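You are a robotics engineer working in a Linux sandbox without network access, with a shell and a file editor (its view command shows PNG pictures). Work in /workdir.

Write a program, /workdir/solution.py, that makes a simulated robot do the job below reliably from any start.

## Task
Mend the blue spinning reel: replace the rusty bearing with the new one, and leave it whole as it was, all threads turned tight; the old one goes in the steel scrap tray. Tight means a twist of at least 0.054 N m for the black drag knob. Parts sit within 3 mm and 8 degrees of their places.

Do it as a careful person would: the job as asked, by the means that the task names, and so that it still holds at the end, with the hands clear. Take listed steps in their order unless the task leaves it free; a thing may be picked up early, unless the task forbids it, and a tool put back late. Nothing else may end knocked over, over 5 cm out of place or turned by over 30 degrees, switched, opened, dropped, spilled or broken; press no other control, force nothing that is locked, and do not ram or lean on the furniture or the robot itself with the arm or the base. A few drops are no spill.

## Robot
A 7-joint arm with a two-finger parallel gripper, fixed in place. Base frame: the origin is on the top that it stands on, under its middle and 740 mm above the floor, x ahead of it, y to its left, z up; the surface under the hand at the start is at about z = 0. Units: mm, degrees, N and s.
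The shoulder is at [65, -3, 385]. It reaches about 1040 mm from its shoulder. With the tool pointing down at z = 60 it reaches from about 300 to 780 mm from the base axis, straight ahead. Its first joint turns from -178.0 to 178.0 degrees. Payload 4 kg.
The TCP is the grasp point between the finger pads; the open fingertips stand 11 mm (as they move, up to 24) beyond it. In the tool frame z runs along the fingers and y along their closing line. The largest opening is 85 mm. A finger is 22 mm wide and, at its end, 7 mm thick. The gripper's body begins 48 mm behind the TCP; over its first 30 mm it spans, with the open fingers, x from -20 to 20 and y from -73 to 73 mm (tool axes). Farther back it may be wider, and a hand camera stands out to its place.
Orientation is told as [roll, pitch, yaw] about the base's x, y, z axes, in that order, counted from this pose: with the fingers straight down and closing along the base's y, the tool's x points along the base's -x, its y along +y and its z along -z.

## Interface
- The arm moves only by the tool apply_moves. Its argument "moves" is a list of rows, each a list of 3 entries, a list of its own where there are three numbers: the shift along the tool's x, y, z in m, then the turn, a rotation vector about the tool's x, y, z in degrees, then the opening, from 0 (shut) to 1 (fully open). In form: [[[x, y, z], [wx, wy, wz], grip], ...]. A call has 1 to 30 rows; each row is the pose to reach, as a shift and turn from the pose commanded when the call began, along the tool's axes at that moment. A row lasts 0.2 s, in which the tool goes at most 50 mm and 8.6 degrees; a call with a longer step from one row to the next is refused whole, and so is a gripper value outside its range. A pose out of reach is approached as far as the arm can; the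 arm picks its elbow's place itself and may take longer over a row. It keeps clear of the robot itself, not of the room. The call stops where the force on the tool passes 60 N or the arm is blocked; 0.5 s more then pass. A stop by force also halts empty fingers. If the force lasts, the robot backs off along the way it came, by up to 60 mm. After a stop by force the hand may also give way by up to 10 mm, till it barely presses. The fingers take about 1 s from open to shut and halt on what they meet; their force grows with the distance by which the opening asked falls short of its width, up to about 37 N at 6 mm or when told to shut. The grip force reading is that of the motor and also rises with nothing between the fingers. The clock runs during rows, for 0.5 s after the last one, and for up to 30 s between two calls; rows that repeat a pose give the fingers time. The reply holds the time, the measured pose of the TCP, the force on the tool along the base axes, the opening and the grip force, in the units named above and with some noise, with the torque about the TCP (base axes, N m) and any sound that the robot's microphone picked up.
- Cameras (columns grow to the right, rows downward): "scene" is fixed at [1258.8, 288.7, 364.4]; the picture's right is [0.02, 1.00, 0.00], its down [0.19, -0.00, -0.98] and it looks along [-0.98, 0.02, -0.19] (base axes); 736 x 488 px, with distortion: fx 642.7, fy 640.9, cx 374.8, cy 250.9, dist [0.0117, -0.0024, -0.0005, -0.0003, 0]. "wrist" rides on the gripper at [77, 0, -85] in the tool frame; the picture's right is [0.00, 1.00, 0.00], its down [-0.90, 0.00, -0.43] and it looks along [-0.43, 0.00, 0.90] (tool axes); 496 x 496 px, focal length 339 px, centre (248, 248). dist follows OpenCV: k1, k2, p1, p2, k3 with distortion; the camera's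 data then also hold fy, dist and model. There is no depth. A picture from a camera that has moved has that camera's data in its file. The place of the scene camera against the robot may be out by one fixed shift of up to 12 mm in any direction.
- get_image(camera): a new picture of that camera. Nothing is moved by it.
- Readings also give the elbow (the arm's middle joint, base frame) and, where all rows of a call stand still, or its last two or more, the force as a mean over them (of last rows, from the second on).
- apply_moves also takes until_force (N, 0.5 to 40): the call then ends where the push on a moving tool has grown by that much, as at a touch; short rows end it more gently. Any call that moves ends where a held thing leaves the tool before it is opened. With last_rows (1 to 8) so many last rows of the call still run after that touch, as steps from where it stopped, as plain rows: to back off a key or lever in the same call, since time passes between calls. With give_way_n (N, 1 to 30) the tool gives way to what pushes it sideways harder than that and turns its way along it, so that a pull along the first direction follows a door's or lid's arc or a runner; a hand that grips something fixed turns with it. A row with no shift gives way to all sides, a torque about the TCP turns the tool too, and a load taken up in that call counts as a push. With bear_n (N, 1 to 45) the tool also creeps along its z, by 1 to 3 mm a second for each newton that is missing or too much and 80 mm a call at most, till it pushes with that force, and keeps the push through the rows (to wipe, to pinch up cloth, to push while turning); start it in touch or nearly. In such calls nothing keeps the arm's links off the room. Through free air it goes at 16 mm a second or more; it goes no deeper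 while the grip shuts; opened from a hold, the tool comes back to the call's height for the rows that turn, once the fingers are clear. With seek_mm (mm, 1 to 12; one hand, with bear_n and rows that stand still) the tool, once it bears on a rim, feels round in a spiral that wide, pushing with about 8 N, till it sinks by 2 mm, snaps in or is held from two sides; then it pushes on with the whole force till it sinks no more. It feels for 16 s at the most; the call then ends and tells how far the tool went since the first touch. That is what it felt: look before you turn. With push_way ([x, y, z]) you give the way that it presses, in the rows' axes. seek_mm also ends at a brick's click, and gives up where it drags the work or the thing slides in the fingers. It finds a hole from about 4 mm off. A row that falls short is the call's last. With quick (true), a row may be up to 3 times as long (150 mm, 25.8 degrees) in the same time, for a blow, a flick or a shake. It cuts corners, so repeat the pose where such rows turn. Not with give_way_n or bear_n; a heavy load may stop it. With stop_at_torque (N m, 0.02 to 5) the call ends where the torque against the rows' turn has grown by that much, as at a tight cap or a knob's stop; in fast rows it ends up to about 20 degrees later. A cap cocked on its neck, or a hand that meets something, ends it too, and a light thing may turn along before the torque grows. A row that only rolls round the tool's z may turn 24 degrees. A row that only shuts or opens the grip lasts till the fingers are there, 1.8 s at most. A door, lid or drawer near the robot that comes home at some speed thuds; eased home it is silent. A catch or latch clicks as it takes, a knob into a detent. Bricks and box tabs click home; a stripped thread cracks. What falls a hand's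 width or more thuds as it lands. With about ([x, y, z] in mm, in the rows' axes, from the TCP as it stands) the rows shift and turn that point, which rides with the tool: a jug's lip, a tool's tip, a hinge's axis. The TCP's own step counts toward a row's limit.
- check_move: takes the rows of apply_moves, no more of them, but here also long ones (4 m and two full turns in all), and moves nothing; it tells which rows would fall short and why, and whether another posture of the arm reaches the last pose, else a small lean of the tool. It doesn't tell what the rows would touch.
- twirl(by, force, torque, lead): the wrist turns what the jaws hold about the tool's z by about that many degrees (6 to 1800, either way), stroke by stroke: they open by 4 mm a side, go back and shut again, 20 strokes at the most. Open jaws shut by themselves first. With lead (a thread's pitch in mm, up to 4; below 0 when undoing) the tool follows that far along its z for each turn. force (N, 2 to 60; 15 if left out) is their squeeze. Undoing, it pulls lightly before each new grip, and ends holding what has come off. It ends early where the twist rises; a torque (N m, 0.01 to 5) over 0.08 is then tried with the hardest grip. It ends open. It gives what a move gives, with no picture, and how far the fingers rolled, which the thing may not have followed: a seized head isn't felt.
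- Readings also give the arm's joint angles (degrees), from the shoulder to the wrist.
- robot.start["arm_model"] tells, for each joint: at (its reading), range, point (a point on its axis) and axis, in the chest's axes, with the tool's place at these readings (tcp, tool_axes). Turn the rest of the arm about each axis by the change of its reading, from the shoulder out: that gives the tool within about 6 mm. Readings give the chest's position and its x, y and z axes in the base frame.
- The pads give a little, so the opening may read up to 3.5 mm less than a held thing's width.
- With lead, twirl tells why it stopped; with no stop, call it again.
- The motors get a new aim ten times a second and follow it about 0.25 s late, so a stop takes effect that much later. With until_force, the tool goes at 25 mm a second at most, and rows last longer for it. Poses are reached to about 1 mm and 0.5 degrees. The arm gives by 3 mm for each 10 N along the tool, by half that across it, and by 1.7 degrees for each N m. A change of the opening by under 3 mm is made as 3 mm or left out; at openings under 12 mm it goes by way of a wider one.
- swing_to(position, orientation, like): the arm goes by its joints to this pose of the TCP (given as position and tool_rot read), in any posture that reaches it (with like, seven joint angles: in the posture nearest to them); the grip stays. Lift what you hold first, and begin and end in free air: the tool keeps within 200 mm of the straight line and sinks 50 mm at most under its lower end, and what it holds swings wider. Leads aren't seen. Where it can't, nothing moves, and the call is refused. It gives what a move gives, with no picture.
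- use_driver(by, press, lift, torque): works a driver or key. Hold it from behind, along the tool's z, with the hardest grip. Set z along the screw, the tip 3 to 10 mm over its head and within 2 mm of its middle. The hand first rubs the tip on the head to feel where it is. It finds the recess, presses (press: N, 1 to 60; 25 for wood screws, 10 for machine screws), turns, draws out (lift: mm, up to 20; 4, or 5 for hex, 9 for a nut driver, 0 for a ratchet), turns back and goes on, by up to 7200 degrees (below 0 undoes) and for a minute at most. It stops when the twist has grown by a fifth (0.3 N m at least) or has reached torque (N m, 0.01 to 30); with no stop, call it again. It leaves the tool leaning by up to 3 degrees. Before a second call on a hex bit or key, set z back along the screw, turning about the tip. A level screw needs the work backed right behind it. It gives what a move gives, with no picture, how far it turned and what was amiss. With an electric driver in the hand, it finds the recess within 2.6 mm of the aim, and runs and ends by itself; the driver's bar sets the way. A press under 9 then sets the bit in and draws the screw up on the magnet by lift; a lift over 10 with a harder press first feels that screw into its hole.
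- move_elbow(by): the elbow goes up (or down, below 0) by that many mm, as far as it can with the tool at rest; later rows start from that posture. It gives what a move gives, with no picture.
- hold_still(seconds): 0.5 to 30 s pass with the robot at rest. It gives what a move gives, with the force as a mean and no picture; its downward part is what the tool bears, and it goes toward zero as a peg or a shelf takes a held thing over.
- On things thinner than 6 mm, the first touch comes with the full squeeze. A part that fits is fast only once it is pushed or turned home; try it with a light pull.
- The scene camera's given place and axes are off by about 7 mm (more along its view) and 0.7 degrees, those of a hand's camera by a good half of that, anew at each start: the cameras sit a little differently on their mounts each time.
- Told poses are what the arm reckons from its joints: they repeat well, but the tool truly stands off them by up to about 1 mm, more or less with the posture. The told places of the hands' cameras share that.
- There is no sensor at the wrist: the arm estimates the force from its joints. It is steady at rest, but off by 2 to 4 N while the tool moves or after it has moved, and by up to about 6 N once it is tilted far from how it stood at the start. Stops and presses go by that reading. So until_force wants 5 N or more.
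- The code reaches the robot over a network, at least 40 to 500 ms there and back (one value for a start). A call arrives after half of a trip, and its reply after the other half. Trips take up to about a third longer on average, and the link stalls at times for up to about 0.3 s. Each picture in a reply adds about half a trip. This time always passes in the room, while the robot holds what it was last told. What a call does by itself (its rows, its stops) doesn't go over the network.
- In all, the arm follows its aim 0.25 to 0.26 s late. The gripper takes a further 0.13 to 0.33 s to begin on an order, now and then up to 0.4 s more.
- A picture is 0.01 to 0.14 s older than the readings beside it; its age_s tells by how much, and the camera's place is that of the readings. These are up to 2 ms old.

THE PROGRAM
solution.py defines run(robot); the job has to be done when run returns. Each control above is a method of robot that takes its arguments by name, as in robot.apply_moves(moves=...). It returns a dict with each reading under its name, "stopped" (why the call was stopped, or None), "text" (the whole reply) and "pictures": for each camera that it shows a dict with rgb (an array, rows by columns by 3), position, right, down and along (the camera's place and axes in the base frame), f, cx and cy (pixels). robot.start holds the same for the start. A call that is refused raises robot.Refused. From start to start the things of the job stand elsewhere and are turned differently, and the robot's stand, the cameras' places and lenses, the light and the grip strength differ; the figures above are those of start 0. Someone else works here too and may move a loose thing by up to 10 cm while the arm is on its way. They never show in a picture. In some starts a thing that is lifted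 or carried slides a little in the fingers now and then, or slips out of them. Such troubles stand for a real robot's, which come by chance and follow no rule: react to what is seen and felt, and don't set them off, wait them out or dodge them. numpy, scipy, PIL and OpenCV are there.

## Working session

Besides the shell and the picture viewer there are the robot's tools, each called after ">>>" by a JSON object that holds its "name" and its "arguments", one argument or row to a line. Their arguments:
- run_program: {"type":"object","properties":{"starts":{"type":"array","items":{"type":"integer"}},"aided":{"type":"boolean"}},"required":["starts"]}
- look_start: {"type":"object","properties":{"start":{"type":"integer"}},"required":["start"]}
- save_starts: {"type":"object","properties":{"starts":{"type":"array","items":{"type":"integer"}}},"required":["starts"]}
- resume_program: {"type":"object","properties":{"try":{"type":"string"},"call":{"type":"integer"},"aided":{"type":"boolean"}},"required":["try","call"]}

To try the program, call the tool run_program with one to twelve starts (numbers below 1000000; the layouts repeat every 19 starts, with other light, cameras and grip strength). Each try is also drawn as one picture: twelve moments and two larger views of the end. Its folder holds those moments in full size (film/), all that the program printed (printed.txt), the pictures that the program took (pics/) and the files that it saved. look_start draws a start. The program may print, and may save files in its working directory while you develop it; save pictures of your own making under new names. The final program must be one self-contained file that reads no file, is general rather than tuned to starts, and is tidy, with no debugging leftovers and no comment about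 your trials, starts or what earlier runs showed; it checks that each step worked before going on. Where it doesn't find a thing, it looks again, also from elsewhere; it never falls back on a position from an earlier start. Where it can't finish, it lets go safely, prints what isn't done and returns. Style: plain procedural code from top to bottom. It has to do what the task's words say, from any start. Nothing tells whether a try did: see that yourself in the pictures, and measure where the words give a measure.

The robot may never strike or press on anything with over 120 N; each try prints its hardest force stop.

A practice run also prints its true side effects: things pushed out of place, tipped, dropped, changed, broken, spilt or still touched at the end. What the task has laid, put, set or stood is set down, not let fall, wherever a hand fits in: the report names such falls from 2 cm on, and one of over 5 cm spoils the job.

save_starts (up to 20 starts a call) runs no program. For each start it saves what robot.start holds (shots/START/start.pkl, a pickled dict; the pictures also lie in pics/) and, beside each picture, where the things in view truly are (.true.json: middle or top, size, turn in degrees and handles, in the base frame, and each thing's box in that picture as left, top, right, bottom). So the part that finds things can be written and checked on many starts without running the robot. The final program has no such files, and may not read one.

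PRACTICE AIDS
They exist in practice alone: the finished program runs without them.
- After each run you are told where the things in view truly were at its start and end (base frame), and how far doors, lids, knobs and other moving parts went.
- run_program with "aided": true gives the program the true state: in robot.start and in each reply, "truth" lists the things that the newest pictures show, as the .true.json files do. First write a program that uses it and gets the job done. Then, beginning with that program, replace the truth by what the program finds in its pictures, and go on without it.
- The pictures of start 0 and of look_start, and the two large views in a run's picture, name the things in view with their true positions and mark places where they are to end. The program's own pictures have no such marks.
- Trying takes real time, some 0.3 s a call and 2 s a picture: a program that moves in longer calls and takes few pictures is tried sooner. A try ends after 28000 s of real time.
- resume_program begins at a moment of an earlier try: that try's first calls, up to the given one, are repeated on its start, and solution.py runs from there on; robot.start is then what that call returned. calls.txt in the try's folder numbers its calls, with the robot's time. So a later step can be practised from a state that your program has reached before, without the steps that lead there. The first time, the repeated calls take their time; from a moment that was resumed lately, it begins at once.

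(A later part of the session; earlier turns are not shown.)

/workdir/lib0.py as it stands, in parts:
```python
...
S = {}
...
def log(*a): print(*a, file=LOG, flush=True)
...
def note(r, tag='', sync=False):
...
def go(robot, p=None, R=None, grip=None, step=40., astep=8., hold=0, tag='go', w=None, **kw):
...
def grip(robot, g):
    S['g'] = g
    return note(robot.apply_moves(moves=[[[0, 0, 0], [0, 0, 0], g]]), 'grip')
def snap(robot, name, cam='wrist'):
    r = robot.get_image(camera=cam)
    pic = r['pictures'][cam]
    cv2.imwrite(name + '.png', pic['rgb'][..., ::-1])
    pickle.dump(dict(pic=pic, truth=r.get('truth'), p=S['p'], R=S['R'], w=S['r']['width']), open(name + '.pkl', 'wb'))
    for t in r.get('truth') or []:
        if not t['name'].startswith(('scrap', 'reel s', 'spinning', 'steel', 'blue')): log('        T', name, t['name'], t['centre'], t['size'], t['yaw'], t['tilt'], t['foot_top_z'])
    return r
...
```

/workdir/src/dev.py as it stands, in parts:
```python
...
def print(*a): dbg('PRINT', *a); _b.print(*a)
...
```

```bash
cd /workdir; ls runs; cut -c1-230 runs/011_start0/log.txt | sed -n 1,200p
```

```text
002_start0
003_start0
004_start0
005_start0
006_start0
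007_start0
008_start0
009_start0
010_start0
011_start0
===== find the reel, the tray and the new bearing
PIC 1 new [489, 397, 18] t0 y172 | spool [407, 315, 148] t0 y45 | knob [407, 315, 177] t0 y45 | reel [368, 305, 94] t0 y45
PIC 2 new [489, 397, 18] t0 y172 | spool [407, 315, 148] t0 y45 | knob [407, 315, 177] t0 y45 | reel [368, 305, 94] t0 y45
   . apply 2  1.50 [260.6, 382.7, 400.6] [0.2, -0.1, -0.1] F [0.7, -1.6, -0.9] Tz -0.20 w 85.10 j [58, -5, 116]
   . swing 0 {'position': [424.1768493652344, 303.20257568359375, 420.0], 'orientation': [0.0, 0.0, -140.21252574843095], 'like': [39.78747425156902, 30.0, 0.0, 70.0, 0.0, 80.0, 0.0]} 8.30 [423.9, 303.6, 420.0] [-0.3, 0.0, -140.0]
   . apply 1  9.10 [424.8, 302.5, 420.0] [0.4, 0.1, -140.5] F [-1.2, 0.1, -0.4] Tz 0.05 w 85.10 j [37, -4, -2]
PIC 3 new [489, 397, 18] t0 y172 | spool [407, 315, 148] t0 y45 | knob [407, 315, 177] t0 y45 | reel [368, 305, 94] t0 y45 | tray [573, 435, 24] t0 y-73
   . apply 1  10.20 [424.9, 303.0, 400.1] [0.4, 0.0, -140.4] F [-0.8, -0.6, 0.5] Tz -0.09 w 85.10 j [37, -4, -2]
PIC 4 new [489, 397, 18] t0 y172 | spool [407, 315, 148] t0 y45 | knob [407, 315, 177] t0 y45 | reel [368, 305, 94] t0 y45 | tray [573, 435, 24] t0 y-73
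board 0.92 [415.29 296.8   45.  ] reel 1.36 [406.9  311.96  47.  ]
   . apply 3  14.20 [408.1, 312.1, 329.5] [0.5, -0.1, -138.4] F [0.4, -0.6, 0.2] Tz 0.04 w 85.10 j [38, -6, -3]
   . apply 1  15.00 [408.3, 312.7, 330.9] [0.1, 0.2, -137.9] F [0.7, -1.2, 0.0] Tz -0.18 w 85.10 j [38, -6, -2]
PIC 5 new [489, 397, 18] t0 y172 | spool [407, 315, 148] t0 y45 | knob [407, 315, 177] t0 y45 | reel [368, 305, 94] t0 y45 | tray [573, 435, 24] t0 y-73
cal 0.88 [409.97 312.17 174.  ]
   . apply 15  18.90 [410.7, 311.8, 245.6] [0.1, 0.2, -37.8] F [-0.2, -0.1, 1.3] Tz -0.07 w 85.10 j [22, -30, 83]
PIC 6 new [489, 397, 18] t0 y172 | spool [407, 315, 148] t0 y45 | knob [407, 315, 177] t0 y45 | reel [368, 305, 94] t0 y45 | tray [573, 435, 24] t0 y-73
cal 0.72 [409.32 318.61 174.  ]
   . apply 15  22.80 [357.8, 264.5, 245.4] [-0.3, 0.4, -138.2] F [-0.6, -0.4, -1.4] Tz -0.21 w 85.10 j [37, -5, -2]
PIC 7 new [489, 397, 18] t0 y172 | spool [407, 315, 148] t0 y45 | knob [407, 315, 177] t0 y45 | reel [368, 305, 94] t0 y45 | tray [573, 435, 24] t0 y-73
cal 0.88 [409.64 312.15 174.  ]
   . apply 3  24.40 [410.3, 312.2, 245.4] [-0.3, 0.0, -138.0] F [1.6, -1.2, -0.7] Tz 0.05 w 85.10 j [38, -5, -2]
PIC 8 new [489, 397, 18] t0 y172 | spool [407, 315, 148] t0 y45 | knob [407, 315, 177] t0 y45 | reel [368, 305, 94] t0 y45 | tray [573, 435, 24] t0 y-73
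cal 0.90 [409.69 311.83 174.  ]
   . apply 15  28.20 [410.0, 313.3, 245.6] [-0.2, -0.1, 122.3] F [-0.7, -1.5, -1.1] Tz -0.11 w 85.10 j [57, 23, -86]
PIC 9 new [489, 397, 18] t0 y172 | spool [407, 315, 148] t0 y45 | knob [407, 315, 177] t0 y45 | reel [368, 305, 94] t0 y45 | tray [573, 435, 24] t0 y-73
cal 0.85 [402.74 312.76 174.  ]
calibrated [ -4.22  -0.15   0.62  -0.06  -0.07   0.04 406.6  315.16] [ 0.02  0.38  0.09 -0.13  0.17 -0.04 -0.23  0.05 -0.18 -0.13 -1.05 -0.04  0.15 -0.2  -0.23  0.14]
   . apply 5  30.30 [547.6, 365.7, 300.1] [0.1, -0.3, 122.0] F [0.3, -1.2, -0.4] Tz -0.06 w 85.10 j [46, 22, -85]
PIC 10 new [489, 397, 18] t0 y172 | spool [407, 315, 148] t0 y45 | knob [407, 315, 177] t0 y45 | tray [573, 435, 24] t0 y-73 | reel [368, 305, 94] t0 y45
tray 1.00 [574.22 438.15 110.  ]
   . apply 3  32.10 [561.0, 459.5, 300.6] [0.1, -0.1, 122.0] F [0.0, 0.1, -0.7] Tz -0.05 w 85.10 j [47, 21, -95]
PIC 11 new [489, 397, 18] t0 y172 | spool [407, 315, 148] t0 y45 | knob [407, 315, 177] t0 y45 | tray [573, 435, 24] t0 y-73 | reel [368, 305, 94] t0 y45
tray again 1.00 [573.23 437.03 110.  ]
   . apply 3  33.70 [517.9, 412.5, 232.6] [-0.1, -0.4, 122.0] F [1.0, 0.0, -0.3] Tz -0.16 w 85.10 j [51, 21, -89]
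PIC 12 new [489, 397, 18] t0 y172 | spool [407, 315, 148] t0 y45 | knob [407, 315, 177] t0 y45 | tray [573, 435, 24] t0 y-73 | reel [368, 305, 94] t0 y45
  likely new bearing 1.07 [490.71 398.2   23.  ]
   . apply 12  37.20 [541.0, 419.5, 232.4] [-0.3, -0.1, -157.6] F [0.0, -1.2, 0.2] Tz -0.12 w 85.10 j [42, 2, -17]
PIC 13 new [489, 397, 18] t0 y172 | spool [407, 315, 148] t0 y45 | knob [407, 315, 177] t0 y45 | tray [573, 435, 24] t0 y-73 | reel [368, 305, 94] t0 y45
  lie new bearing 1.25 1.37 [490.56 398.41  23.  ] 0 0
  is_part new bearing [490.56 398.41  23.  ] [0. 0. 1.] [0.87 0.85] [0.86 0.84]
===== take off the drag knob
   . apply 6  39.30 [378.2, 303.8, 232.7] [-0.4, 0.1, -157.8] F [-0.8, -0.6, 0.7] Tz -0.11 w 85.10 j [46, 3, -19]
PIC 14 new [489, 397, 18] t0 y172 | spool [407, 315, 148] t0 y45 | knob [407, 315, 177] t0 y45 | reel [368, 305, 94] t0 y45 | tray [573, 435, 24] t0 y-73
  is_part drag knob [406.78 315.33 174.  ] [0. 0. 1.] [0.58] [0.58]
   . apply 4  41.00 [407.4, 315.8, 232.1] [-0.2, -0.2, -134.5] F [-0.3, -1.5, -1.6] Tz -0.19 w 85.10 j [40, -3, 2]
   . apply 1  42.90 [407.4, 315.6, 232.0] [-0.2, -0.2, -134.6] F [-0.3, -1.6, -1.6] Tz -0.17 w 23.70 j [40, -3, 2]
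   . apply 1  43.70 [406.8, 316.0, 215.7] [-0.2, -0.2, -134.6] F [0.0, -0.1, 0.2] Tz -0.03 w 23.70 j [40, -3, 2]
   . apply 1  44.50 [407.7, 314.9, 216.1] [-0.2, -0.2, -134.6] F [-0.7, -0.1, 0.1] Tz -0.06 w 23.70 j [40, -3, 2]
   . apply 1  45.40 [406.5, 316.1, 216.0] [-0.2, -0.2, -134.6] F [0.9, -0.6, -0.1] Tz -0.19 w 23.70 j [40, -3, 2]
   . apply 1  46.20 [406.6, 314.8, 216.0] [-0.2, -0.2, -134.6] F [0.2, -0.2, -0.3] Tz -0.14 w 23.70 j [40, -3, 2]
   . apply 4 {'until_force': 7.0} 47.70 [407.2, 315.4, 201.5] [-0.2, -0.2, -134.6] F [1.1, 0.9, 0.1] Tz -0.18 w 23.70 j [40, -3, 2]
   . apply 1  49.10 [407.5, 314.9, 201.2] [-0.2, -0.2, -134.6] F [2.2, -0.5, 0.4] Tz -0.16 w 6.40 j [40, -3, 2]
   . apply 8  51.40 [407.4, 314.7, 201.6] [0.1, -0.1, -47.6] F [-0.5, -1.1, -0.6] Tz -0.01 w 6.40 j [25, -27, 71]
   . apply 1  52.20 [407.4, 314.7, 201.6] [0.1, 0.0, -47.7] F [0.6, -0.4, -5.8] Tz -0.01 w 6.40 j [25, -27, 71]
pull 0.00 [0.6, -0.4, -5.8]
   . apply 1  53.80 [407.4, 314.7, 201.6] [0.1, 0.0, -47.7] F [-0.1, -1.3, -0.8] Tz -0.02 w 6.40 j [25, -27, 71]
   . apply 1  56.20 [406.9, 315.1, 201.8] [0.1, 0.0, -47.7] F [0.1, -0.8, -1.9] Tz -0.17 w 46.10 j [25, -27, 71]
   . apply 10  59.00 [407.6, 315.3, 202.4] [-0.2, -0.2, 162.2] F [-0.1, -0.4, 0.0] Tz -0.02 w 46.10 j [63, 33, -37]
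   . apply 2  60.10 [407.4, 315.8, 201.7] [-0.2, -0.3, 132.4] F [-0.2, -0.5, -0.3] Tz -0.10 w 46.10 j [70, 44, -59]
   . apply 1  60.90 [407.2, 315.7, 202.8] [-0.2, -0.3, 132.4] F [-0.7, -0.9, 0.2] Tz -0.07 w 46.10 j [70, 44, -59]
   . apply 1  61.80 [406.2, 315.7, 202.7] [-0.2, -0.3, 132.5] F [-0.2, -1.2, -0.6] Tz -0.13 w 46.10 j [70, 44, -59]
   . apply 1  62.60 [407.2, 314.5, 201.7] [-0.2, -0.3, 132.4] F [-0.8, -0.4, -0.6] Tz -0.04 w 46.10 j [70, 44, -59]
   . apply 1  64.50 [407.2, 314.6, 201.9] [-0.2, -0.2, 132.4] F [-0.1, -0.2, -0.3] Tz 0.06 w 6.40 j [70, 44, -59]
   . apply 14  68.70 [407.1, 315.1, 202.2] [-0.1, 0.0, -59.5] F [0.1, 0.2, -0.6] Tz -0.09 w 6.40 j [41, -2, 77]
   . apply 1  69.50 [407.0, 315.0, 202.3] [0.1, 0.0, -47.7] F [-0.3, 0.4, -1.1] Tz -0.07 w 6.40 j [39, -5, 87]
   . apply 1  70.30 [407.0, 315.0, 202.3] [0.1, 0.0, -47.8] F [0.8, 1.1, -6.0] Tz -0.07 w 6.40 j [39, -5, 87]
pull 0.00 [0.8, 1.1, -6.0]
   . apply 1  71.20 [407.0, 315.0, 202.3] [0.1, 0.0, -47.8] F [-0.7, -0.1, -2.5] Tz -0.07 w 6.40 j [39, -5, 86]
   . apply 1  73.60 [407.2, 315.1, 203.2] [0.1, 0.0, -47.8] F [0.6, 0.0, -0.4] Tz -0.06 w 46.10 j [39, -5, 87]
   . apply 10  76.40 [407.6, 315.5, 203.6] [-0.4, -0.1, 162.3] F [-0.4, -0.3, -0.8] Tz -0.13 w 46.10 j [66, 38, -33]
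   . apply 2  77.50 [407.2, 316.0, 203.8] [-0.2, -0.2, 132.1] F [0.2, -0.1, -0.6] Tz -0.15 w 46.10 j [72, 47, -57]
   . apply 1  78.30 [407.5, 315.9, 203.8] [-0.2, -0.1, 132.3] F [0.4, -0.3, -0.5] Tz -0.15 w 46.10 j [72, 47, -57]
   . apply 1  79.20 [406.2, 315.1, 203.8] [-0.2, -0.1, 132.3] F [1.1, 0.4, -1.2] Tz -0.06 w 46.10 j [72, 47, -57]
   . apply 1  80.00 [406.4, 315.1, 203.8] [-0.2, -0.1, 132.3] F [1.2, 0.5, -1.3] Tz -0.07 w 46.10 j [72, 47, -57]
   . apply 1  81.80 [407.1, 314.9, 203.6] [-0.2, -0.1, 132.4] F [0.6, 0.5, -0.4] Tz -0.19 w 6.40 j [72, 47, -57]
   . apply 14  85.30 [407.3, 314.8, 204.0] [0.0, -0.1, -59.5] F [-0.3, -2.4, 0.0] Tz -0.11 w 6.40 j [44, 2, 80]
   . apply 1  86.10 [407.3, 314.7, 204.0] [0.2, 0.0, -47.6] F [0.3, 0.1, -0.3] Tz -0.13 w 6.40 j [41, -2, 89]
   . apply 1  87.00 [407.3, 314.7, 204.0] [0.2, 0.0, -47.7] F [1.4, 1.0, -5.3] Tz -0.12 w 6.40 j [41, -2, 89]
pull 0.00 [1.4, 1.0, -5.3]
   . apply 1  88.60 [407.3, 314.7, 204.0] [0.2, 0.0, -47.7] F [0.6, 0.1, -0.3] Tz -0.13 w 6.40 j [41, -2, 89]
   . apply 1  91.00 [407.2, 314.7, 205.0] [0.2, 0.0, -47.7] F [0.4, -0.5, -0.3] Tz -0.06 w 46.10 j [41, -2, 89]
   . apply 10  93.80 [406.9, 316.2, 205.6] [-0.3, 0.0, 162.3] F [0.0, 0.4, -1.0] Tz -0.04 w 46.10 j [69, 42, -31]
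   . apply 2  94.90 [407.5, 316.1, 205.3] [0.0, -0.1, 132.3] F [-0.3, -0.2, 0.6] Tz -0.05 w 46.10 j [74, 51, -55]
   . apply 1  95.70 [407.4, 315.6, 205.4] [0.0, -0.2, 132.3] F [0.1, -1.2, 0.6] Tz -0.08 w 46.10 j [74, 51, -55]
   . apply 1  96.60 [405.9, 314.6, 205.4] [0.0, -0.2, 132.3] F [-0.2, -0.4, 0.1] Tz -0.16 w 46.10 j [74, 51, -55]
   . apply 1  97.40 [407.4, 315.7, 205.4] [0.0, -0.2, 132.3] F [-0.7, -1.2, -0.5] Tz -0.13 w 46.10 j [74, 51, -55]
   . apply 1  99.20 [406.9, 315.3, 205.2] [0.1, -0.2, 132.3] F [-2.1, -2.6, -0.1] Tz -0.09 w 6.40 j [74, 51, -55]
   . apply 14  102.70 [407.4, 314.3, 205.7] [0.2, 0.0, -59.4] F [-0.8, -3.8, 0.9] Tz -0.20 w 6.40 j [46, 6, 83]
   . apply 1  103.50 [407.7, 314.5, 205.7] [-0.1, 0.0, -47.1] F [1.2, -4.2, -0.8] Tz -0.05 w 6.40 j [44, 3, 93]
   . apply 1  104.40 [407.6, 314.5, 205.7] [-0.1, 0.0, -47.2] F [3.5, -3.1, -5.0] Tz -0.04 w 6.40 j [44, 3, 93]
pull 0.00 [3.5, -3.1, -5.0]
   . apply 1  105.20 [407.6, 314.5, 205.7] [-0.1, 0.0, -47.2] F [3.0, -3.6, -0.7] Tz -0.04 w 6.40 j [44, 3, 93]
   . apply 1  107.10 [406.5, 315.5, 206.6] [0.2, 0.3, -47.7] F [0.3, 0.1, -1.6] Tz -0.06 w 46.10 j [44, 2, 92]
   . apply 10  110.00 [406.7, 316.0, 207.0] [0.0, 0.0, 162.3] F [-0.8, -1.0, 0.1] Tz -0.20 w 46.10 j [71, 45, -29]
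   . apply 2  111.20 [407.0, 315.7, 207.1] [-0.1, -0.1, 132.5] F [1.0, 0.1, -1.3] Tz -0.04 w 46.10 j [76, 55, -53]
   . apply 1  112.90 [406.7, 315.4, 207.0] [0.0, 0.0, 132.3] F [-0.3, -0.4, -0.3] Tz -0.13 w 6.40 j [76, 55, -53]
   . apply 14  116.30 [407.4, 314.7, 207.4] [0.1, 0.0, -59.6] F [-0.2, -3.2, 0.0] Tz 0.03 w 6.40 j [49, 10, 85]
   . apply 1  117.20 [407.5, 314.8, 207.5] [0.1, -0.1, -47.6] F [-2.4, -4.3, 0.3] Tz -0.03 w 6.40 j [46, 7, 95]
   . apply 1  118.00 [407.4, 314.8, 207.5] [0.0, -0.1, -47.8] F [-1.0, -4.1, -4.9] Tz -0.03 w 6.40 j [46, 7, 95]
pull 0.00 [-1.0, -4.1, -4.9]
   . apply 1  118.90 [407.5, 314.8, 207.5] [0.0, -0.1, -47.8] F [-1.6, -4.5, -0.4] Tz -0.02 w 6.40 j [46, 7, 95]
   . apply 1  120.50 [407.5, 315.8, 208.4] [0.4, 0.3, -47.8] F [-0.3, -0.7, -1.6] Tz -0.06 w 46.10 j [46, 6, 95]
   . apply 10  123.30 [407.0, 316.0, 209.2] [-0.2, 0.0, 162.3] F [0.2, -1.0, 0.0] Tz 0.00 w 46.10 j [73, 49, -27]
   . apply 2  124.40 [407.6, 316.0, 209.3] [-0.3, -0.1, 132.2] F [0.8, -0.5, -1.4] Tz -0.09 w 46.10 j [77, 58, -51]
   . apply 1  125.30 [406.5, 315.7, 209.0] [-0.3, -0.1, 132.4] F [1.0, -1.3, -1.2] Tz -0.06 w 46.10 j [77, 58, -51]
   . apply 1  127.10 [406.4, 315.5, 209.0] [-0.2, -0.1, 132.4] F [0.5, -2.0, -1.5] Tz 0.01 w 6.40 j [77, 58, -51]
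   . apply 14  130.60 [407.6, 313.9, 209.1] [0.2, 0.0, -59.6] F [-0.3, -4.2, -1.0] Tz -0.07 w 6.40 j [52, 14, 88]
   . apply 1  131.50 [407.8, 314.0, 209.2] [0.0, 0.0, -47.3] F [0.4, -2.5, -0.6] Tz -0.25 w 6.40 j [49, 11, 98]
   . apply 1  132.30 [407.9, 314.1, 209.2] [-0.1, 0.0, -47.3] F [1.4, -1.9, -4.4] Tz -0.22 w 6.40 j [49, 10, 98]
pull 0.00 [1.4, -1.9, -4.4]
   . apply 1  133.20 [407.9, 314.1, 209.2] [-0.1, 0.0, -47.3] F [1.0, -2.3, -0.8] Tz -0.22 w 6.40 j [49, 10, 98]
   . apply 1  134.80 [406.5, 315.3, 210.1] [0.1, 0.1, -47.4] F [-0.6, 0.3, -1.4] Tz -0.11 w 46.10 j [49, 10, 98]
   . apply 10  137.70 [407.2, 315.8, 210.3] [-0.3, -0.2, 162.3] F [-1.2, 0.3, -1.3] Tz -0.09 w 46.10 j [74, 53, -24]
   . apply 2  138.80 [407.2, 316.2, 211.2] [-0.4, -0.2, 132.4] F [-1.1, -0.7, -0.4] Tz -0.06 w 46.10 j [78, 61, -49]
   . apply 1  139.60 [407.3, 314.6, 211.0] [-0.4, -0.2, 132.7] F [-0.9, -0.4, -0.3] Tz -0.05 w 46.10 j [78, 61, -49]
   . apply 1  140.50 [406.2, 316.0, 211.1] [-0.4, -0.2, 132.7] F [0.0, -1.0, -0.6] Tz -0.11 w 46.10 j [79, 61, -49]
   . apply 1  141.30 [407.4, 314.7, 211.0] [-0.4, -0.2, 132.7] F [-0.2, -1.2, -0.9] Tz -0.06 w 46.10 j [78, 61, -49]
   . apply 1  143.20 [407.2, 314.9, 212.1] [-0.4, -0.2, 132.7] F [-0.9, -1.3, 2.0] Tz -0.04 w 0.00 j [78, 61, -49]
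   . apply 1  144.60 [407.0, 315.5, 211.1] [-0.4, -0.2, 132.7] F [0.9, -0.1, 0.6] Tz -0.09 w 24.00 j [78, 61, -49]
PRINT the fingers closed to 0.0 mm and missed the drag knob; trying again
   . apply 1  145.40 [407.2, 315.1, 233.5] [-0.5, -0.2, 132.7] F [0.8, 0.2, -0.2] Tz -0.11 w 24.00 j [79, 62, -50]
   . apply 1  146.30 [406.5, 314.8, 231.3] [0.3, -0.1, 132.1] F [0.9, -0.7, 0.1] Tz -0.09 w 24.00 j [79, 62, -51]
   . apply 1  147.10 [386.2, 338.3, 231.6] [0.3, 0.0, 132.2] F [0.3, -0.4, -0.4] Tz -0.14 w 24.00 j [83, 64, -54]
PIC 15 new [489, 398, 18] t0 y172 | spool [407, 315, 148] t0 y45 | knob [407, 315, 180] t0 y-48 | reel [368, 305, 94] t0 y45 | tray [573, 435, 24] t0 y-73
  is_part drag knob [405.89 316.2  174.  ] [0. 0. 1.] [0.7] [0.59]
   . apply 1  148.20 [405.5, 315.5, 231.1] [0.4, -0.1, 133.4] F [0.2, 1.4, -0.1] Tz -0.12 w 24.00 j [79, 63, -50]
   . apply 1  149.10 [405.6, 315.8, 231.2] [0.3, 0.0, 133.4] F [0.1, 1.0, 0.3] Tz -0.08 w 24.00 j [79, 63, -50]
   . apply 1  149.90 [405.9, 316.1, 216.8] [0.4, 0.0, 133.3] F [0.8, 0.0, -0.4] Tz 0.00 w 24.00 j [79, 62, -49]
   . apply 4 {'until_force': 7.0} 151.30 [405.5, 316.0, 203.4] [0.4, 0.0, 133.4] F [1.1, -1.2, 0.6] Tz -0.12 w 24.00 j [78, 60, -48]
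   . apply 1  152.80 [405.9, 316.5, 203.6] [0.2, 0.0, 133.4] F [1.8, 1.1, -0.4] Tz -0.09 w 6.40 j [78, 60, -48]
   . apply 14  156.20 [408.3, 313.7, 203.8] [-0.3, -0.5, -59.6] F [2.0, -4.2, -0.8] Tz -0.05 w 6.40 j [53, 17, 90]
   . apply 1  157.10 [408.6, 313.9, 203.8] [-0.3, -0.5, -47.5] F [2.8, -3.3, -0.7] Tz -0.15 w 6.40 j [52, 15, 101]
   . apply 1  157.90 [408.6, 313.9, 203.8] [-0.3, -0.5, -47.5] F [3.2, -2.8, -2.7] Tz -0.13 w 6.40 j [52, 15, 100]
pull 0.00 [3.2, -2.8, -2.7]
   . apply 1  158.70 [408.5, 313.9, 203.8] [-0.2, -0.5, -47.5] F [2.2, -3.8, 0.8] Tz -0.14 w 6.40 j [52, 15, 100]
   . apply 1  160.80 [408.5, 313.9, 203.8] [-0.3, -0.5, -47.3] F [-0.6, -0.1, 0.1] Tz -0.10 w 46.10 j [52, 15, 101]
   . apply 10  163.70 [405.8, 315.9, 203.0] [0.3, -0.2, 161.9] F [0.1, -0.2, -1.1] Tz -0.08 w 46.10 j [76, 55, -23]
   . apply 2  164.80 [405.5, 316.4, 203.1] [0.3, 0.0, 131.9] F [-1.4, 0.5, -0.6] Tz -0.09 w 46.10 j [81, 68, -45]
   . apply 1  166.60 [405.8, 316.4, 203.6] [0.3, 0.0, 132.0] F [1.6, -0.1, 1.5] Tz -0.11 w 6.40 j [81, 68, -45]
   . apply 14  170.00 [407.6, 314.2, 204.1] [-0.1, -0.5, -59.5] F [3.4, -3.0, -0.5] Tz -0.05 w 6.70 j [60, 27, 97]
   . apply 1  170.90 [407.9, 314.4, 204.1] [-0.3, -0.4, -47.7] F [3.8, -3.5, 0.0] Tz -0.06 w 6.70 j [58, 23, 106]
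   . apply 1  171.70 [407.9, 314.4, 204.1] [-0.3, -0.4, -47.7] F [5.6, -3.3, -2.1] Tz -0.07 w 6.70 j [58, 23, 106]
pull 0.00 [5.6, -3.3, -2.1]
   . apply 1  172.60 [407.8, 314.4, 204.1] [-0.2, -0.5, -47.7] F [4.5, -4.0, 1.8] Tz -0.07 w 6.70 j [58, 23, 106]
   . apply 1  174.60 [407.8, 314.4, 204.0] [-0.3, -0.5, -47.6] F [1.2, -0.6, -0.1] Tz -0.04 w 46.10 j [58, 23, 106]
   . apply 10  177.50 [406.1, 315.8, 203.4] [0.4, -0.2, 162.1] F [0.8, -0.1, -0.1] Tz -0.12 w 46.10 j [79, 62, -18]
   . apply 2  178.60 [405.4, 316.3, 203.3] [0.3, 0.0, 132.0] F [0.5, -0.3, -1.0] Tz -0.06 w 46.10 j [83, 72, -43]
   . apply 1  180.50 [406.1, 316.1, 204.1] [0.2, 0.0, 132.0] F [1.3, 0.5, 2.4] Tz -0.20 w 6.40 j [82, 72, -43]
   . apply 14  183.90 [407.6, 314.4, 204.5] [-0.2, -0.5, -59.6] F [3.0, -5.0, 1.6] Tz -0.13 w 6.40 j [64, 33, 100]
   . apply 1  184.80 [407.8, 314.5, 204.6] [-0.3, -0.5, -47.6] F [1.6, -5.1, 1.5] Tz -0.10 w 6.40 j [61, 29, 110]
   . apply 1  185.60 [407.8, 314.6, 204.6] [-0.4, -0.5, -47.6] F [2.4, -4.4, -2.4] Tz -0.10 w 6.40 j [61, 29, 110]
pull 0.00 [2.4, -4.4, -2.4]
   . apply 1  186.40 [407.7, 314.6, 204.6] [-0.4, -0.5, -47.5] F [1.7, -3.6, 1.3] Tz -0.10 w 6.40 j [61, 29, 110]
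   . apply 1  188.50 [407.7, 314.6, 204.5] [-0.4, -0.5, -47.4] F [-0.4, -1.3, -1.0] Tz -0.02 w 46.10 j [61, 29, 110]
   . apply 10  191.50 [405.3, 316.5, 203.3] [0.3, -0.2, 162.1] F [0.9, -2.0, -0.3] Tz -0.15 w 46.10 j [81, 68, -16]
   . apply 2  192.60 [405.5, 316.2, 204.2] [0.1, 0.0, 131.8] F [0.2, 0.0, 0.6] Tz -0.07 w 46.10 j [84, 77, -41]
   . apply 1  194.70 [405.9, 316.3, 204.5] [0.0, 0.0, 132.3] F [1.7, 1.7, 1.8] Tz 0.03 w 6.40 j [84, 77, -40]
   . apply 14  198.10 [407.5, 314.4, 205.0] [-0.1, -0.4, -59.6] F [2.2, -2.8, 1.4] Tz -0.02 w 6.70 j [67, 39, 105]
   . apply 1  198.90 [407.7, 314.6, 205.0] [-0.3, -0.4, -47.9] F [3.9, -4.0, 2.4] Tz -0.06 w 6.70 j [65, 36, 114]
   . apply 1  199.80 [407.7, 314.7, 205.1] [-0.4, -0.4, -47.9] F [4.7, -3.2, -1.5] Tz -0.06 w 6.70 j [65, 35, 114]
pull 0.10 [4.7, -3.2, -1.5]
   . apply 1  200.60 [407.7, 314.7, 205.0] [-0.4, -0.5, -47.9] F [3.6, -4.0, 2.7] Tz -0.07 w 6.40 j [65, 35, 114]
   . apply 1  202.70 [407.7, 314.7, 205.0] [-0.4, -0.5, -47.7] F [0.8, -0.2, -0.2] Tz -0.08 w 46.10 j [65, 35, 114]
   . apply 10  205.70 [406.0, 316.3, 203.9] [0.5, -0.1, 162.1] F [0.1, -0.6, -0.1] Tz -0.16 w 46.10 j [82, 72, -13]
   . apply 2  206.90 [405.6, 316.3, 205.2] [0.3, -0.1, 132.2] F [1.2, 0.0, -1.0] Tz 0.01 w 46.10 j [84, 79, -39]
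   . apply 1  208.70 [406.1, 316.3, 205.3] [0.2, -0.1, 132.3] F [1.5, 0.9, 0.1] Tz -0.01 w 6.40 j [84, 79, -39]
   . apply 14  212.10 [407.4, 314.5, 205.3] [-0.1, -0.2, -59.7] F [3.0, -3.7, 1.3] Tz -0.07 w 6.40 j [69, 43, 107]
   . apply 1  213.00 [407.5, 314.7, 205.3] [-0.3, -0.4, -47.9] F [2.9, -2.5, 2.1] Tz -0.23 w 6.40 j [68, 40, 116]
   . apply 1  213.80 [407.4, 314.7, 205.8] [-0.4, -0.5, -47.9] F [3.5, -1.9, -0.9] Tz -0.22 w 6.40 j [68, 40, 116]
pull 0.50 [3.5, -1.9, -0.9]
   . apply 1  214.70 [407.5, 314.7, 205.3] [-0.3, -0.5, -47.9] F [2.7, -3.1, 2.0] Tz -0.23 w 6.40 j [68, 39, 116]
   . apply 1  216.10 [405.3, 315.9, 204.3] [-0.4, 0.3, -47.9] F [0.1, -1.4, -0.4] Tz -0.08 w 46.10 j [67, 39, 117]
   . apply 10  219.10 [405.7, 315.9, 203.8] [0.4, -0.1, 162.2] F [-1.1, 0.1, -0.1] Tz 0.03 w 46.10 j [84, 80, -9]
   . apply 2  220.20 [405.5, 316.4, 203.2] [0.3, 0.1, 132.2] F [-0.2, 0.6, -1.5] Tz 0.05 w 46.10 j [85, 86, -36]
   . apply 1  222.00 [405.9, 316.4, 205.1] [0.2, 0.1, 132.3] F [0.4, 0.4, 3.2] Tz -0.14 w 6.40 j [85, 86, -36]
   . apply 14  225.60 [407.3, 314.6, 205.6] [-0.3, -0.3, -59.9] F [3.7, -2.7, 0.5] Tz -0.01 w 6.70 j [76, 55, 115]
   . apply 1  226.40 [407.4, 314.8, 205.6] [-0.3, -0.5, -47.7] F [2.0, -2.3, 1.4] Tz -0.13 w 6.70 j [74, 52, 124]
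   . apply 1  227.30 [407.4, 314.8, 206.1] [-0.4, -0.5, -47.7] F [2.4, -2.2, -1.4] Tz -0.10 w 6.70 j [74, 52, 124]
pull 0.50 [2.4, -2.2, -1.4]
   . apply 1  228.10 [407.4, 314.8, 205.6] [-0.3, -0.5, -47.7] F [1.6, -2.3, 0.5] Tz -0.13 w 6.70 j [74, 52, 124]
   . apply 1  229.70 [405.9, 316.2, 205.0] [-0.4, 0.2, -47.7] F [-0.7, -0.5, 0.2] Tz -0.17 w 46.10 j [74, 51, 125]
   . apply 10  232.80 [405.4, 316.2, 204.7] [0.4, -0.2, 162.0] F [-0.2, -0.4, -0.8] Tz -0.10 w 46.10 j [85, 83, -8]
   . apply 2  233.90 [405.5, 315.9, 204.0] [0.2, 0.1, 132.0] F [-0.2, 0.3, -0.5] Tz -0.11 w 46.10 j [86, 89, -35]
   . apply 1  235.80 [405.8, 316.1, 205.4] [0.1, 0.0, 132.1] F [0.5, 1.2, 1.7] Tz -0.14 w 6.40 j [86, 89, -35]
   . apply 14  239.20 [407.1, 315.2, 205.3] [-0.5, -0.3, -59.3] F [1.5, -1.6, 2.0] Tz -0.06 w 6.40 j [78, 60, 118]
   . apply 1  240.10 [407.1, 315.1, 205.3] [-0.3, -0.1, -47.5] F [3.4, -4.1, 2.5] Tz -0.14 w 6.40 j [76, 56, 128]
   . apply 1  240.90 [407.1, 315.1, 205.8] [-0.3, -0.1, -47.5] F [4.1, -3.2, -0.8] Tz -0.07 w 6.40 j [76, 56, 128]
pull 0.50 [4.1, -3.2, -0.8]
   . apply 1  241.70 [407.2, 315.2, 205.3] [-0.4, 0.0, -47.4] F [2.7, -3.4, 2.0] Tz -0.09 w 6.40 j [76, 56, 128]
   . apply 1  243.40 [405.2, 316.2, 204.4] [-0.4, 0.0, -47.9] F [-0.1, -0.9, 0.1] Tz -0.03 w 46.10 j [76, 56, 127]
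   . apply 10  246.40 [405.3, 316.1, 203.0] [0.4, -0.1, 162.0] F [0.6, -0.8, -0.1] Tz -0.09 w 46.10 j [86, 89, -5]
   . apply 2  247.60 [405.8, 316.3, 203.3] [0.2, 0.1, 131.9] F [-0.9, -0.6, -1.0] Tz -0.23 w 46.10 j [86, 94, -33]
   . apply 1  249.40 [406.3, 316.4, 205.1] [0.1, 0.1, 132.0] F [-1.3, -1.5, 4.0] Tz -0.10 w 6.70 j [86, 94, -33]
   . apply 14  253.00 [406.9, 315.6, 205.4] [-0.4, -0.2, -59.8] F [1.3, -3.2, 3.0] Tz -0.11 w 6.70 j [79, 64, 120]
   . apply 1  253.80 [406.9, 315.6, 205.3] [-0.1, -0.2, -48.0] F [1.4, -3.0, 2.6] Tz -0.19 w 6.70 j [79, 61, 131]
   . apply 1  254.70 [406.7, 315.5, 206.1] [-0.2, -0.1, -48.1] F [2.9, -2.4, -0.3] Tz -0.11 w 6.70 j [79, 61, 131]
pull 0.80 [2.9, -2.4, -0.3]
   . apply 1  255.50 [406.8, 315.8, 205.4] [-0.2, -0.2, -48.1] F [1.9, -3.2, 2.7] Tz -0.12 w 6.70 j [78, 61, 131]
   . apply 1  257.10 [405.3, 316.4, 204.4] [-0.4, 0.0, -47.7] F [0.5, -0.1, 0.1] Tz -0.05 w 46.10 j [78, 61, 131]
   . apply 10  260.20 [405.5, 316.4, 204.0] [0.3, -0.2, 162.1] F [-0.9, -0.6, -0.5] Tz -0.17 w 46.10 j [86, 88, -5]
```

```bash
cd /workdir; tail -5 runs/011_start0/log.txt | cut -c1-200; grep -l twirl runs/*/calls.txt; for r in runs/*; do echo $r $(wc -l < $r/calls.txt) $(tail -1 $r/calls.txt | cut -c1-80); ls -la --time-style=full-iso $r | head -8 | tail -5| awk '{print $7,$9}' | tr '\n' ' '; echo; done; ls -la --time-style=full-iso runs/011_start0 | awk '{print $7,$9}'
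```

```text
   . apply 1  486.20 [405.7, 315.1, 203.3] [0.5, 0.2, 132.0] F [-0.2, -0.4, -0.9] Tz -0.11 w 46.10 j [86, 94, -33]
   . apply 1  487.00 [405.4, 316.4, 203.4] [0.5, 0.2, 132.0] F [-0.5, -1.0, -0.7] Tz -0.19 w 46.10 j [86, 94, -33]
   . apply 1  488.90 [405.9, 316.5, 205.2] [0.3, 0.2, 132.0] F [-0.2, -1.4, 4.2] Tz -0.01 w 6.70 j [86, 94, -33]
PRINT Stopped: the drag knob does not come off. Not done: take off the drag knob; take off the spool; take off the click gear; put the rusty bearing in the scrap tray; fit the new bearing; fit the cli
CPU 4.68 wall 1638.73
runs/002_start0 19 19 22.9 s get_image
00:00:00.000000000 calls.txt 18:20:11.268642693 film 00:00:00.000000000 film.png 18:19:47.504641690 knob0.pkl 18:19:47.500641690 knob0.png 
runs/003_start0 61 61 89.1 s get_image
00:00:00.000000000 calls.txt 18:25:50.520657002 film 00:00:00.000000000 film.png 18:24:51.629867945 fin.pkl 18:24:51.624654518 fin.png 
runs/004_start0 130 130 203.8 s get_image
18:30:22.744140016 a0.pkl 18:30:22.740668484 a0.png 18:30:39.049339439 a1.pkl 18:30:39.044669171 a1.png 18:30:49.733104770 b0.pkl 
runs/005_start0 169 169 255.1 s apply_moves
00:00:00.000000000 calls.txt 18:45:20.188706336 film 00:00:00.000000000 film.png 18:43:38.266099338 held_knob.pkl 18:43:38.260702037 held_knob.png 
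runs/006_start0 173 173 230.0 s get_image
00:00:00.000000000 calls.txt 18:56:35.404734816 film 00:00:00.000000000 film.png 18:55:08.824731164 log.txt 18:55:08.820017390 pics 
runs/007_start0 225 225 473.6 s apply_moves
00:00:00.000000000 calls.txt 19:16:41.100785670 film 00:00:00.000000000 film.png 19:04:46.715266873 g_-1_0.pkl 19:04:46.712755538 g_-1_0.png 
runs/008_start0 158 158 285.5 s apply_moves
00:00:00.000000000 calls.txt 19:34:20.960830373 film 00:00:00.000000000 film.png 19:27:38.116813382 g_-1_0.pkl 19:27:38.112813382 g_-1_0.png 
runs/009_start0 243 243 411.6 s get_image
19:51:00.372935086 bare.pkl 19:51:00.368872527 bare.png 00:00:00.000000000 calls.txt 19:55:40.872884358 film 00:00:00.000000000 film.png 
runs/010_start0 318 318 561.4 s get_image
00:00:00.000000000 calls.txt 20:13:34.612929646 film 00:00:00.000000000 film.png 20:12:09.396926052 log.txt 20:12:09.389621586 pics 
runs/011_start0 309 309 488.9 s apply_moves
00:00:00.000000000 calls.txt 20:56:25.493038082 film 00:00:00.000000000 film.png 20:54:46.130647719 log.txt 20:27:29.132653117 p001.pkl 
 
20:56:25.525038083 .
20:27:26.408964730 ..
00:00:00.000000000 calls.txt
20:56:25.493038082 film
00:00:00.000000000 film.png
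20:54:46.130647719 log.txt
20:27:29.132653117 p001.pkl
20:27:30.183915569 p002.pkl
20:27:42.728812292 p003.pkl
20:27:45.044338438 p004.pkl
20:27:54.917328490 p005.pkl
20:28:00.846328711 p006.pkl
20:28:07.709489900 p007.pkl
20:28:10.567899824 p008.pkl
20:28:16.752994098 p009.pkl
20:28:20.182924081 p010.pkl
20:28:23.364533377 p011.pkl
20:28:26.912337465 p012.pkl
20:28:32.186968117 p013.pkl
20:28:36.568967689 p014.pkl
20:33:38.721050008 p015.pkl
20:33:38.704246115 pics
20:54:46.130647719 printed.txt
20:27:26.413739593 solution.py
```

```bash
cd /workdir; grep -h twirl runs/*/calls.txt | cut -c1-300; grep -h -i -A3 twirl runs/*/printed.txt | cut -c1-400 | head -40; nproc; free -g
```

```text
2
               total        used        free      shared  buff/cache   available
Mem:               3           0           3           0           0           3
Swap:              0           0           0
```

```bash
cd /workdir; sed -n 25,42p runs/011_start0/calls.txt; python3 -c "
import pickle
s=pickle.load(open('shots/0/start.pkl','rb'));print(s['arm_model']['range'])"; cat lib0.py | head -80; ls runs/003_start0 runs/005_start0
```

```text
25 33.9 s get_image
26 37.2 s apply_moves
27 37.3 s get_image
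28 39.3 s apply_moves
29 39.5 s get_image
30 41.0 s apply_moves
31 42.9 s apply_moves
32 43.7 s apply_moves
33 44.5 s apply_moves
34 45.4 s apply_moves
35 46.2 s apply_moves
36 47.7 s apply_moves
37 49.1 s apply_moves
38 51.4 s apply_moves
39 52.2 s apply_moves
40 53.8 s apply_moves
41 56.2 s apply_moves
42 59.0 s apply_moves
[[-175.0, 175.0], [-126.0, 126.0], [-175.0, 175.0], [2.0, 145.0], [-175.0, 175.0], [-117.0, 117.0], [-175.0, 175.0]]
import numpy as np, cv2, time, json, pickle
from scipy.spatial.transform import Rotation as Rot
R0 = np.diag([-1., 1., -1.])
S = {}
LOG = open('log.txt', 'w')
def log(*a): print(*a, file=LOG, flush=True)
def rotm(rpy): return Rot.from_euler('xyz', rpy, degrees=True).as_matrix() @ R0
def note(r, tag='', sync=False):
    S['r'] = r
    S['p'] = np.array(r['position'], float); S['R'] = rotm(r['tool_rot'])
    if sync or 'cp' not in S: S['cp'], S['cR'] = S['p'].copy(), S['R'].copy()
    log(tag, r['time'], 'p', r['position'], r['tool_rot'], 'F', r['contact_force'], 'T', r['torque'], 'w', r['width'], r['grip_force'], 'e', np.round(S['p']-S['cp'],1))
    std = ('time','position','tool_rot','contact_force','torque','width','grip_force','joint angles','elbow','chest','joints allow','mean force')
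    ex = [l for l in r['text'].split('\n') if not l.startswith(std)]
    if ex: log('     >>', ' | '.join(ex)[:400])
    return r
def go(robot, p=None, R=None, grip=None, step=40., astep=8., hold=0, tag='go', w=None, **kw):
    if grip is not None: S['g'] = grip
    p = S['cp'] if p is None else np.array(p, float)
    R = S['cR'] if R is None else R
    while True:
        d = S['cR'].T @ (p - S['cp'])
        w = Rot.from_matrix(S['cR'].T @ R).as_rotvec(degrees=True)
        n = max(1, int(np.ceil(max(np.linalg.norm(d) / step, np.linalg.norm(w) / astep))))
        m = min(n, 30 - hold)
        rows = [[list(d * (i + 1) / n / 1000), list(w * (i + 1) / n), S['g']] for i in range(m)]
        rows += [rows[-1]] * hold
        r = robot.apply_moves(moves=rows, **kw)
        S['cp'] = S['cp'] + S['cR'] @ d * m / n
        S['cR'] = S['cR'] @ Rot.from_rotvec(w * m / n, degrees=True).as_matrix()
        note(r, tag, sync=bool(r['stopped']) or 'bear_n' in kw)
        if m == n or r['stopped']: return r
def roll(robot, ang, dz=0., astep=20., tag='roll', **kw):
    n = max(1, int(np.ceil(abs(ang) / astep)))
    rows = [[[0, 0, dz * (i + 1) / n / 1000], [0, 0, ang * (i + 1) / n], S['g']] for i in range(n)]
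    r = robot.apply_moves(moves=rows, **kw)
    S['cp'] = S['cp'] + S['cR'][:, 2] * dz
    S['cR'] = S['cR'] @ Rot.from_rotvec([0, 0, ang], degrees=True).as_matrix()
    return note(r, tag, sync=bool(r['stopped']) or 'bear_n' in kw)
def grip(robot, g):
    S['g'] = g
    return note(robot.apply_moves(moves=[[[0, 0, 0], [0, 0, 0], g]]), 'grip')
def snap(robot, name, cam='wrist'):
    r = robot.get_image(camera=cam)
    pic = r['pictures'][cam]
    cv2.imwrite(name + '.png', pic['rgb'][..., ::-1])
    pickle.dump(dict(pic=pic, truth=r.get('truth'), p=S['p'], R=S['R'], w=S['r']['width']), open(name + '.pkl', 'wb'))
    for t in r.get('truth') or []:
        if not t['name'].startswith(('scrap', 'reel s', 'spinning', 'steel', 'blue')): log('        T', name, t['name'], t['centre'], t['size'], t['yaw'], t['tilt'], t['foot_top_z'])
    return r
CAM = np.array([77., 0, -85]); AL = np.array([-0.43, 0, 0.903]); AL /= np.linalg.norm(AL)
def view(target, yaw, pitch, dist):
    R = Rot.from_euler('z', yaw, degrees=True).as_matrix() @ Rot.from_euler('y', pitch, degrees=True).as_matrix() @ R0
    return np.array(target, float) - R @ AL * dist - R @ CAM, R
def down(yaw): return rotm([0, 0, yaw])
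def touch(robot, dz, f=6, tag='touch'):
    return go(robot, S['cp'] + [0, 0, -dz], step=1.5, until_force=f, tag=tag)
def still(robot): return note(robot.hold_still(seconds=0.5), 'still')
K = np.array([407., 315, 0]); U = np.array([1, 1, 0]) / 2**.5; V = np.array([-1, 1, 0]) / 2**.5
def P(u, v, z): return K + u * U + v * V + [0, 0, z]
def yawto(robot, dyaw):
    while abs(dyaw) > 1e-6:
        d = np.clip(dyaw, -360, 360); roll(robot, -d); dyaw -= d
np.set_printoptions(suppress=True, precision=2)
def uvz(): return np.round([(S['p']-K)@U,(S['p']-K)@V,S['p'][2]],1)
def fine(robot, p):
    for i in range(4):
        e = np.array(p) - S['p']
        if np.linalg.norm(e[:2]) < 0.3: break
        go(robot, S['cp'] + e * [0.8, 0.8, 0], tag='fine')
def park(robot, u, v, z, w):
    go(robot, P(u, v, S['cp'][2]))
    go(robot, P(u, v, z + 6))
    touch(robot, 14)
    log('Q parked', uvz(), S['r']['width'])
    grip(robot, w / 85)
    go(robot, P(u, v, 225))
runs/003_start0:
calls.txt
film
film.png
fin.pkl
fin.png
fin_s.pkl
fin_s.png
pics
printed.txt
solution.py

runs/005_start0:
calls.txt
film
film.png
held_knob.pkl
held_knob.png
held_spool.pkl
held_spool.png
held_spool_s.pkl
held_spool_s.png
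knob_down.pkl
knob_down.png
knob_down2.pkl
knob_down2.png
log.txt
open0.pkl
open0.png
open1.pkl
open1.png
open2.pkl
open2.png
open_s.pkl
open_s.png
pics
printed.txt
solution.py
spool_down.pkl
spool_down.png
spool_down2.pkl
spool_down2.png
spool_top.pkl
spool_top.png
spool_top2.pkl
spool_top2.png
```

```bash
cd /workdir; cat > body.py <<'EOF'
def run(robot):
    t0 = time.time()
    note(robot.start, 'start', sync=True); S['g'] = 1.0
    grip(robot, 43 / 85)
    go(robot, [406.8, 315.3, 208])
    go(robot, [406.8, 315.3, 186], step=1.5, until_force=6, tag='touch')
    log('tip z', S['p'][2] - 22.3, time.time() - t0)
    go(robot, [406.8, 315.3, S['p'][2] + 2.2])
    grip(robot, 0)
    snap(robot, 'a', 'scene')
    log('wall', time.time() - t0)
    for i in range(2):
        r = note(robot.twirl(by=-1800 if i == 0 else -540, lead=-1, force=25), 'twirl', sync=True)
        log('wall', time.time() - t0, r['joint angles'])
        snap(robot, 'b%d' % i, 'scene')
        if r['width'] < 37: break
    S['g'] = 0
    go(robot, S['cp'] + [0, 0, 12], step=3, until_force=7, tag='lift')
    snap(robot, 'c', 'scene')
    go(robot, S['cp'] + [0, 0, -16], step=1.5, until_force=5.5, tag='down')
    log('wall', time.time() - t0)
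    for i in range(2):
        r = note(robot.twirl(by=1800, lead=1, force=25, torque=0.12), 'twirl', sync=True)
        log('wall', time.time() - t0, r['joint angles'])
        snap(robot, 'd%d' % i, 'scene')
        if r['stopped'] or 'tight' in r['text']: break
    S['g'] = 0.6
    go(robot, S['cp'] + [0, 0, 40])
EOF
cat lib0.py body.py > solution.py
```

```text
(no output)
```

>>> {"name": "resume_program", "arguments": {
  "try": "011_start0",
  "call": 30,
  "aided": true
}}

```text
start 0: the program ran to its end; ended at 158 s after 14 calls; force stops 0; side effects: none; picture: runs/012_start0/film.png
truly, at the start (base frame, mm): new bearing middle [489.0, 397.0, 18.0], turned 172.0 degrees; spool with green line middle [407.0, 315.0, 148.0], turned 45.0 degrees; black drag knob middle [407.0, 315.0, 177.0], turned 45.0 degrees; scrap top [573.0, 435.0, 18.0], turned -73.0 degrees; spinning reel leaflet middle [137.0, 423.0, 133.0], turned 40.0 degrees; blue spinning reel middle [368.0, 305.0, 94.0], turned 45.0 degrees; reel service board middle [410.0, 297.0, 7.0], turned 45.0 degrees
truly, at the end (base frame, mm): new bearing middle [489.0, 397.0, 18.0], turned 172.0 degrees; spool with green line middle [406.0, 315.0, 148.0], turned 45.0 degrees; black drag knob middle [407.0, 315.0, 177.0], turned 45.0 degrees; scrap top [573.0, 435.0, 18.0], turned -73.0 degrees; blue spinning reel middle [368.0, 305.0, 94.0], turned 45.0 degrees; reel service board middle [410.0, 297.0, 7.0], turned 45.0 degrees; steel scrap tray middle [573.0, 435.0, 24.0], turned -73.0 degrees; spinning reel leaflet middle [137.0, 423.0, 133.0], turned 40.0 degrees
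```

```bash
cd /workdir; cat runs/012_start0/log.txt | cut -c1-420
```

```text
start 41.0 p [407.3, 315.6, 232.3] [-0.2, -0.2, -134.5] F [-0.3, -1.5, -1.6] T [0.22, -0.19, -0.19] w 85.1 0.1 e [0. 0. 0.]
grip 42.7 p [407.4, 315.4, 232.2] [-0.2, -0.2, -134.6] F [-0.2, -1.5, -1.6] T [0.25, -0.18, -0.17] w 42.9 0.0 e [ 0.1 -0.2 -0.1]
go 43.5 p [406.9, 315.3, 208.7] [-0.2, -0.2, -134.6] F [-0.1, -0.3, -0.1] T [-0.05, -0.15, -0.01] w 42.9 0.1 e [0.1 0.  0.7]
touch 46.8 p [407.1, 315.2, 194.2] [-0.2, -0.2, -134.6] F [-0.5, -0.9, 0.5] T [0.05, -0.12, -0.16] w 42.9 0.2 e [0. 0. 0.]
     >> stopped in row 13: the force on the tool changed by as much as was asked; the commanded pose now lies on the row's line, as far along as the tool got
tip z 171.89999999999998 12.044790506362915
go 47.6 p [407.2, 315.6, 196.1] [-0.2, -0.2, -134.6] F [0.0, 0.7, -0.8] T [-0.14, -0.05, -0.21] w 42.9 0.0 e [ 0.4  0.3 -0.3]
grip 49.7 p [407.8, 315.6, 200.2] [0.2, 0.2, -134.3] F [0.4, -2.0, 7.0] T [-0.03, -0.11, -0.07] w 6.4 36.1 e [1.  0.3 3.8]
        T a new bearing [489.0, 397.0, 18.0] [20.0, 20.0, 9.0] 172.0 0 [14.0, 23.0]
        T a spool with green line [406.0, 315.0, 148.0] [57.0, 55.0, 47.0] 45.0 0 [125.0, 172.0]
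        T a black drag knob [407.0, 315.0, 177.0] [35.0, 35.0, 16.0] 46.0 0 [169.0, 185.0]
wall 25.635104417800903
twirl 117.6 p [407.4, 314.5, 201.6] [0.6, 0.6, 75.2] F [-0.3, -0.1, 0.1] T [0.03, -0.09, -0.12] w 12.8 0.0 e [0. 0. 0.]
     >> fingers rolled: -750.0 | strokes: 5
wall 369.3196620941162 [7.2, 52.7, -62.1, 96.4, 50.7, 64.5, 170.7]
        T b0 new bearing [489.0, 397.0, 18.0] [20.0, 20.0, 9.0] 172.0 0 [14.0, 23.0]
        T b0 spool with green line [406.0, 315.0, 148.0] [57.0, 55.0, 47.0] 45.0 0 [125.0, 172.0]
        T b0 black drag knob [407.0, 315.0, 178.0] [35.0, 35.0, 16.0] -105.0 0 [170.0, 185.0]
lift 119.3 p [407.2, 314.3, 203.9] [0.6, 0.6, 75.2] F [0.8, -1.4, 0.4] T [0.13, -0.03, -0.06] w 6.4 36.3 e [0. 0. 0.]
     >> stopped in row 4: the force on the tool changed by as much as was asked; the commanded pose now lies on the row's line, as far along as the tool got
        T c new bearing [489.0, 397.0, 18.0] [20.0, 20.0, 9.0] 172.0 0 [14.0, 23.0]
        T c spool with green line [406.0, 315.0, 148.0] [57.0, 55.0, 47.0] 45.0 0 [125.0, 172.0]
        T c black drag knob [407.0, 315.0, 178.0] [35.0, 35.0, 16.0] -105.0 0 [170.0, 185.0]
down 120.8 p [407.2, 314.3, 203.9] [0.6, 0.6, 75.2] F [0.8, -1.4, 0.3] T [0.12, -0.05, -0.06] w 6.4 36.5 e [0. 0. 0.]
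     >> stopped in row 3: the force on the tool changed by as much as was asked; the commanded pose now lies on the row's line, as far along as the tool got
wall 385.161048412323
twirl 156.1 p [408.7, 315.6, 209.2] [-0.8, 0.5, -75.7] F [0.8, 0.0, -0.3] T [-0.12, 0.21, 0.02] w 0.0 29.9 e [0. 0. 0.]
     >> fingers rolled: 253.0 | strokes: 4 | stopped: the grip shut on nothing
wall 517.4041364192963 [24.7, 37.9, -26.1, 96.7, 19.5, 50.4, 45.6]
        T d0 new bearing [489.0, 397.0, 18.0] [20.0, 20.0, 9.0] 172.0 0 [14.0, 23.0]
        T d0 spool with green line [406.0, 315.0, 148.0] [57.0, 55.0, 47.0] 45.0 0 [125.0, 172.0]
        T d0 black drag knob [407.0, 315.0, 177.0] [35.0, 35.0, 16.0] 45.0 0 [169.0, 185.0]
go 157.7 p [408.4, 315.2, 250.0] [-0.5, 0.6, -75.7] F [-0.2, -0.7, -0.6] T [0.08, -0.05, -0.2] w 50.9 0.0 e [-0.3 -0.4  0.8]
```

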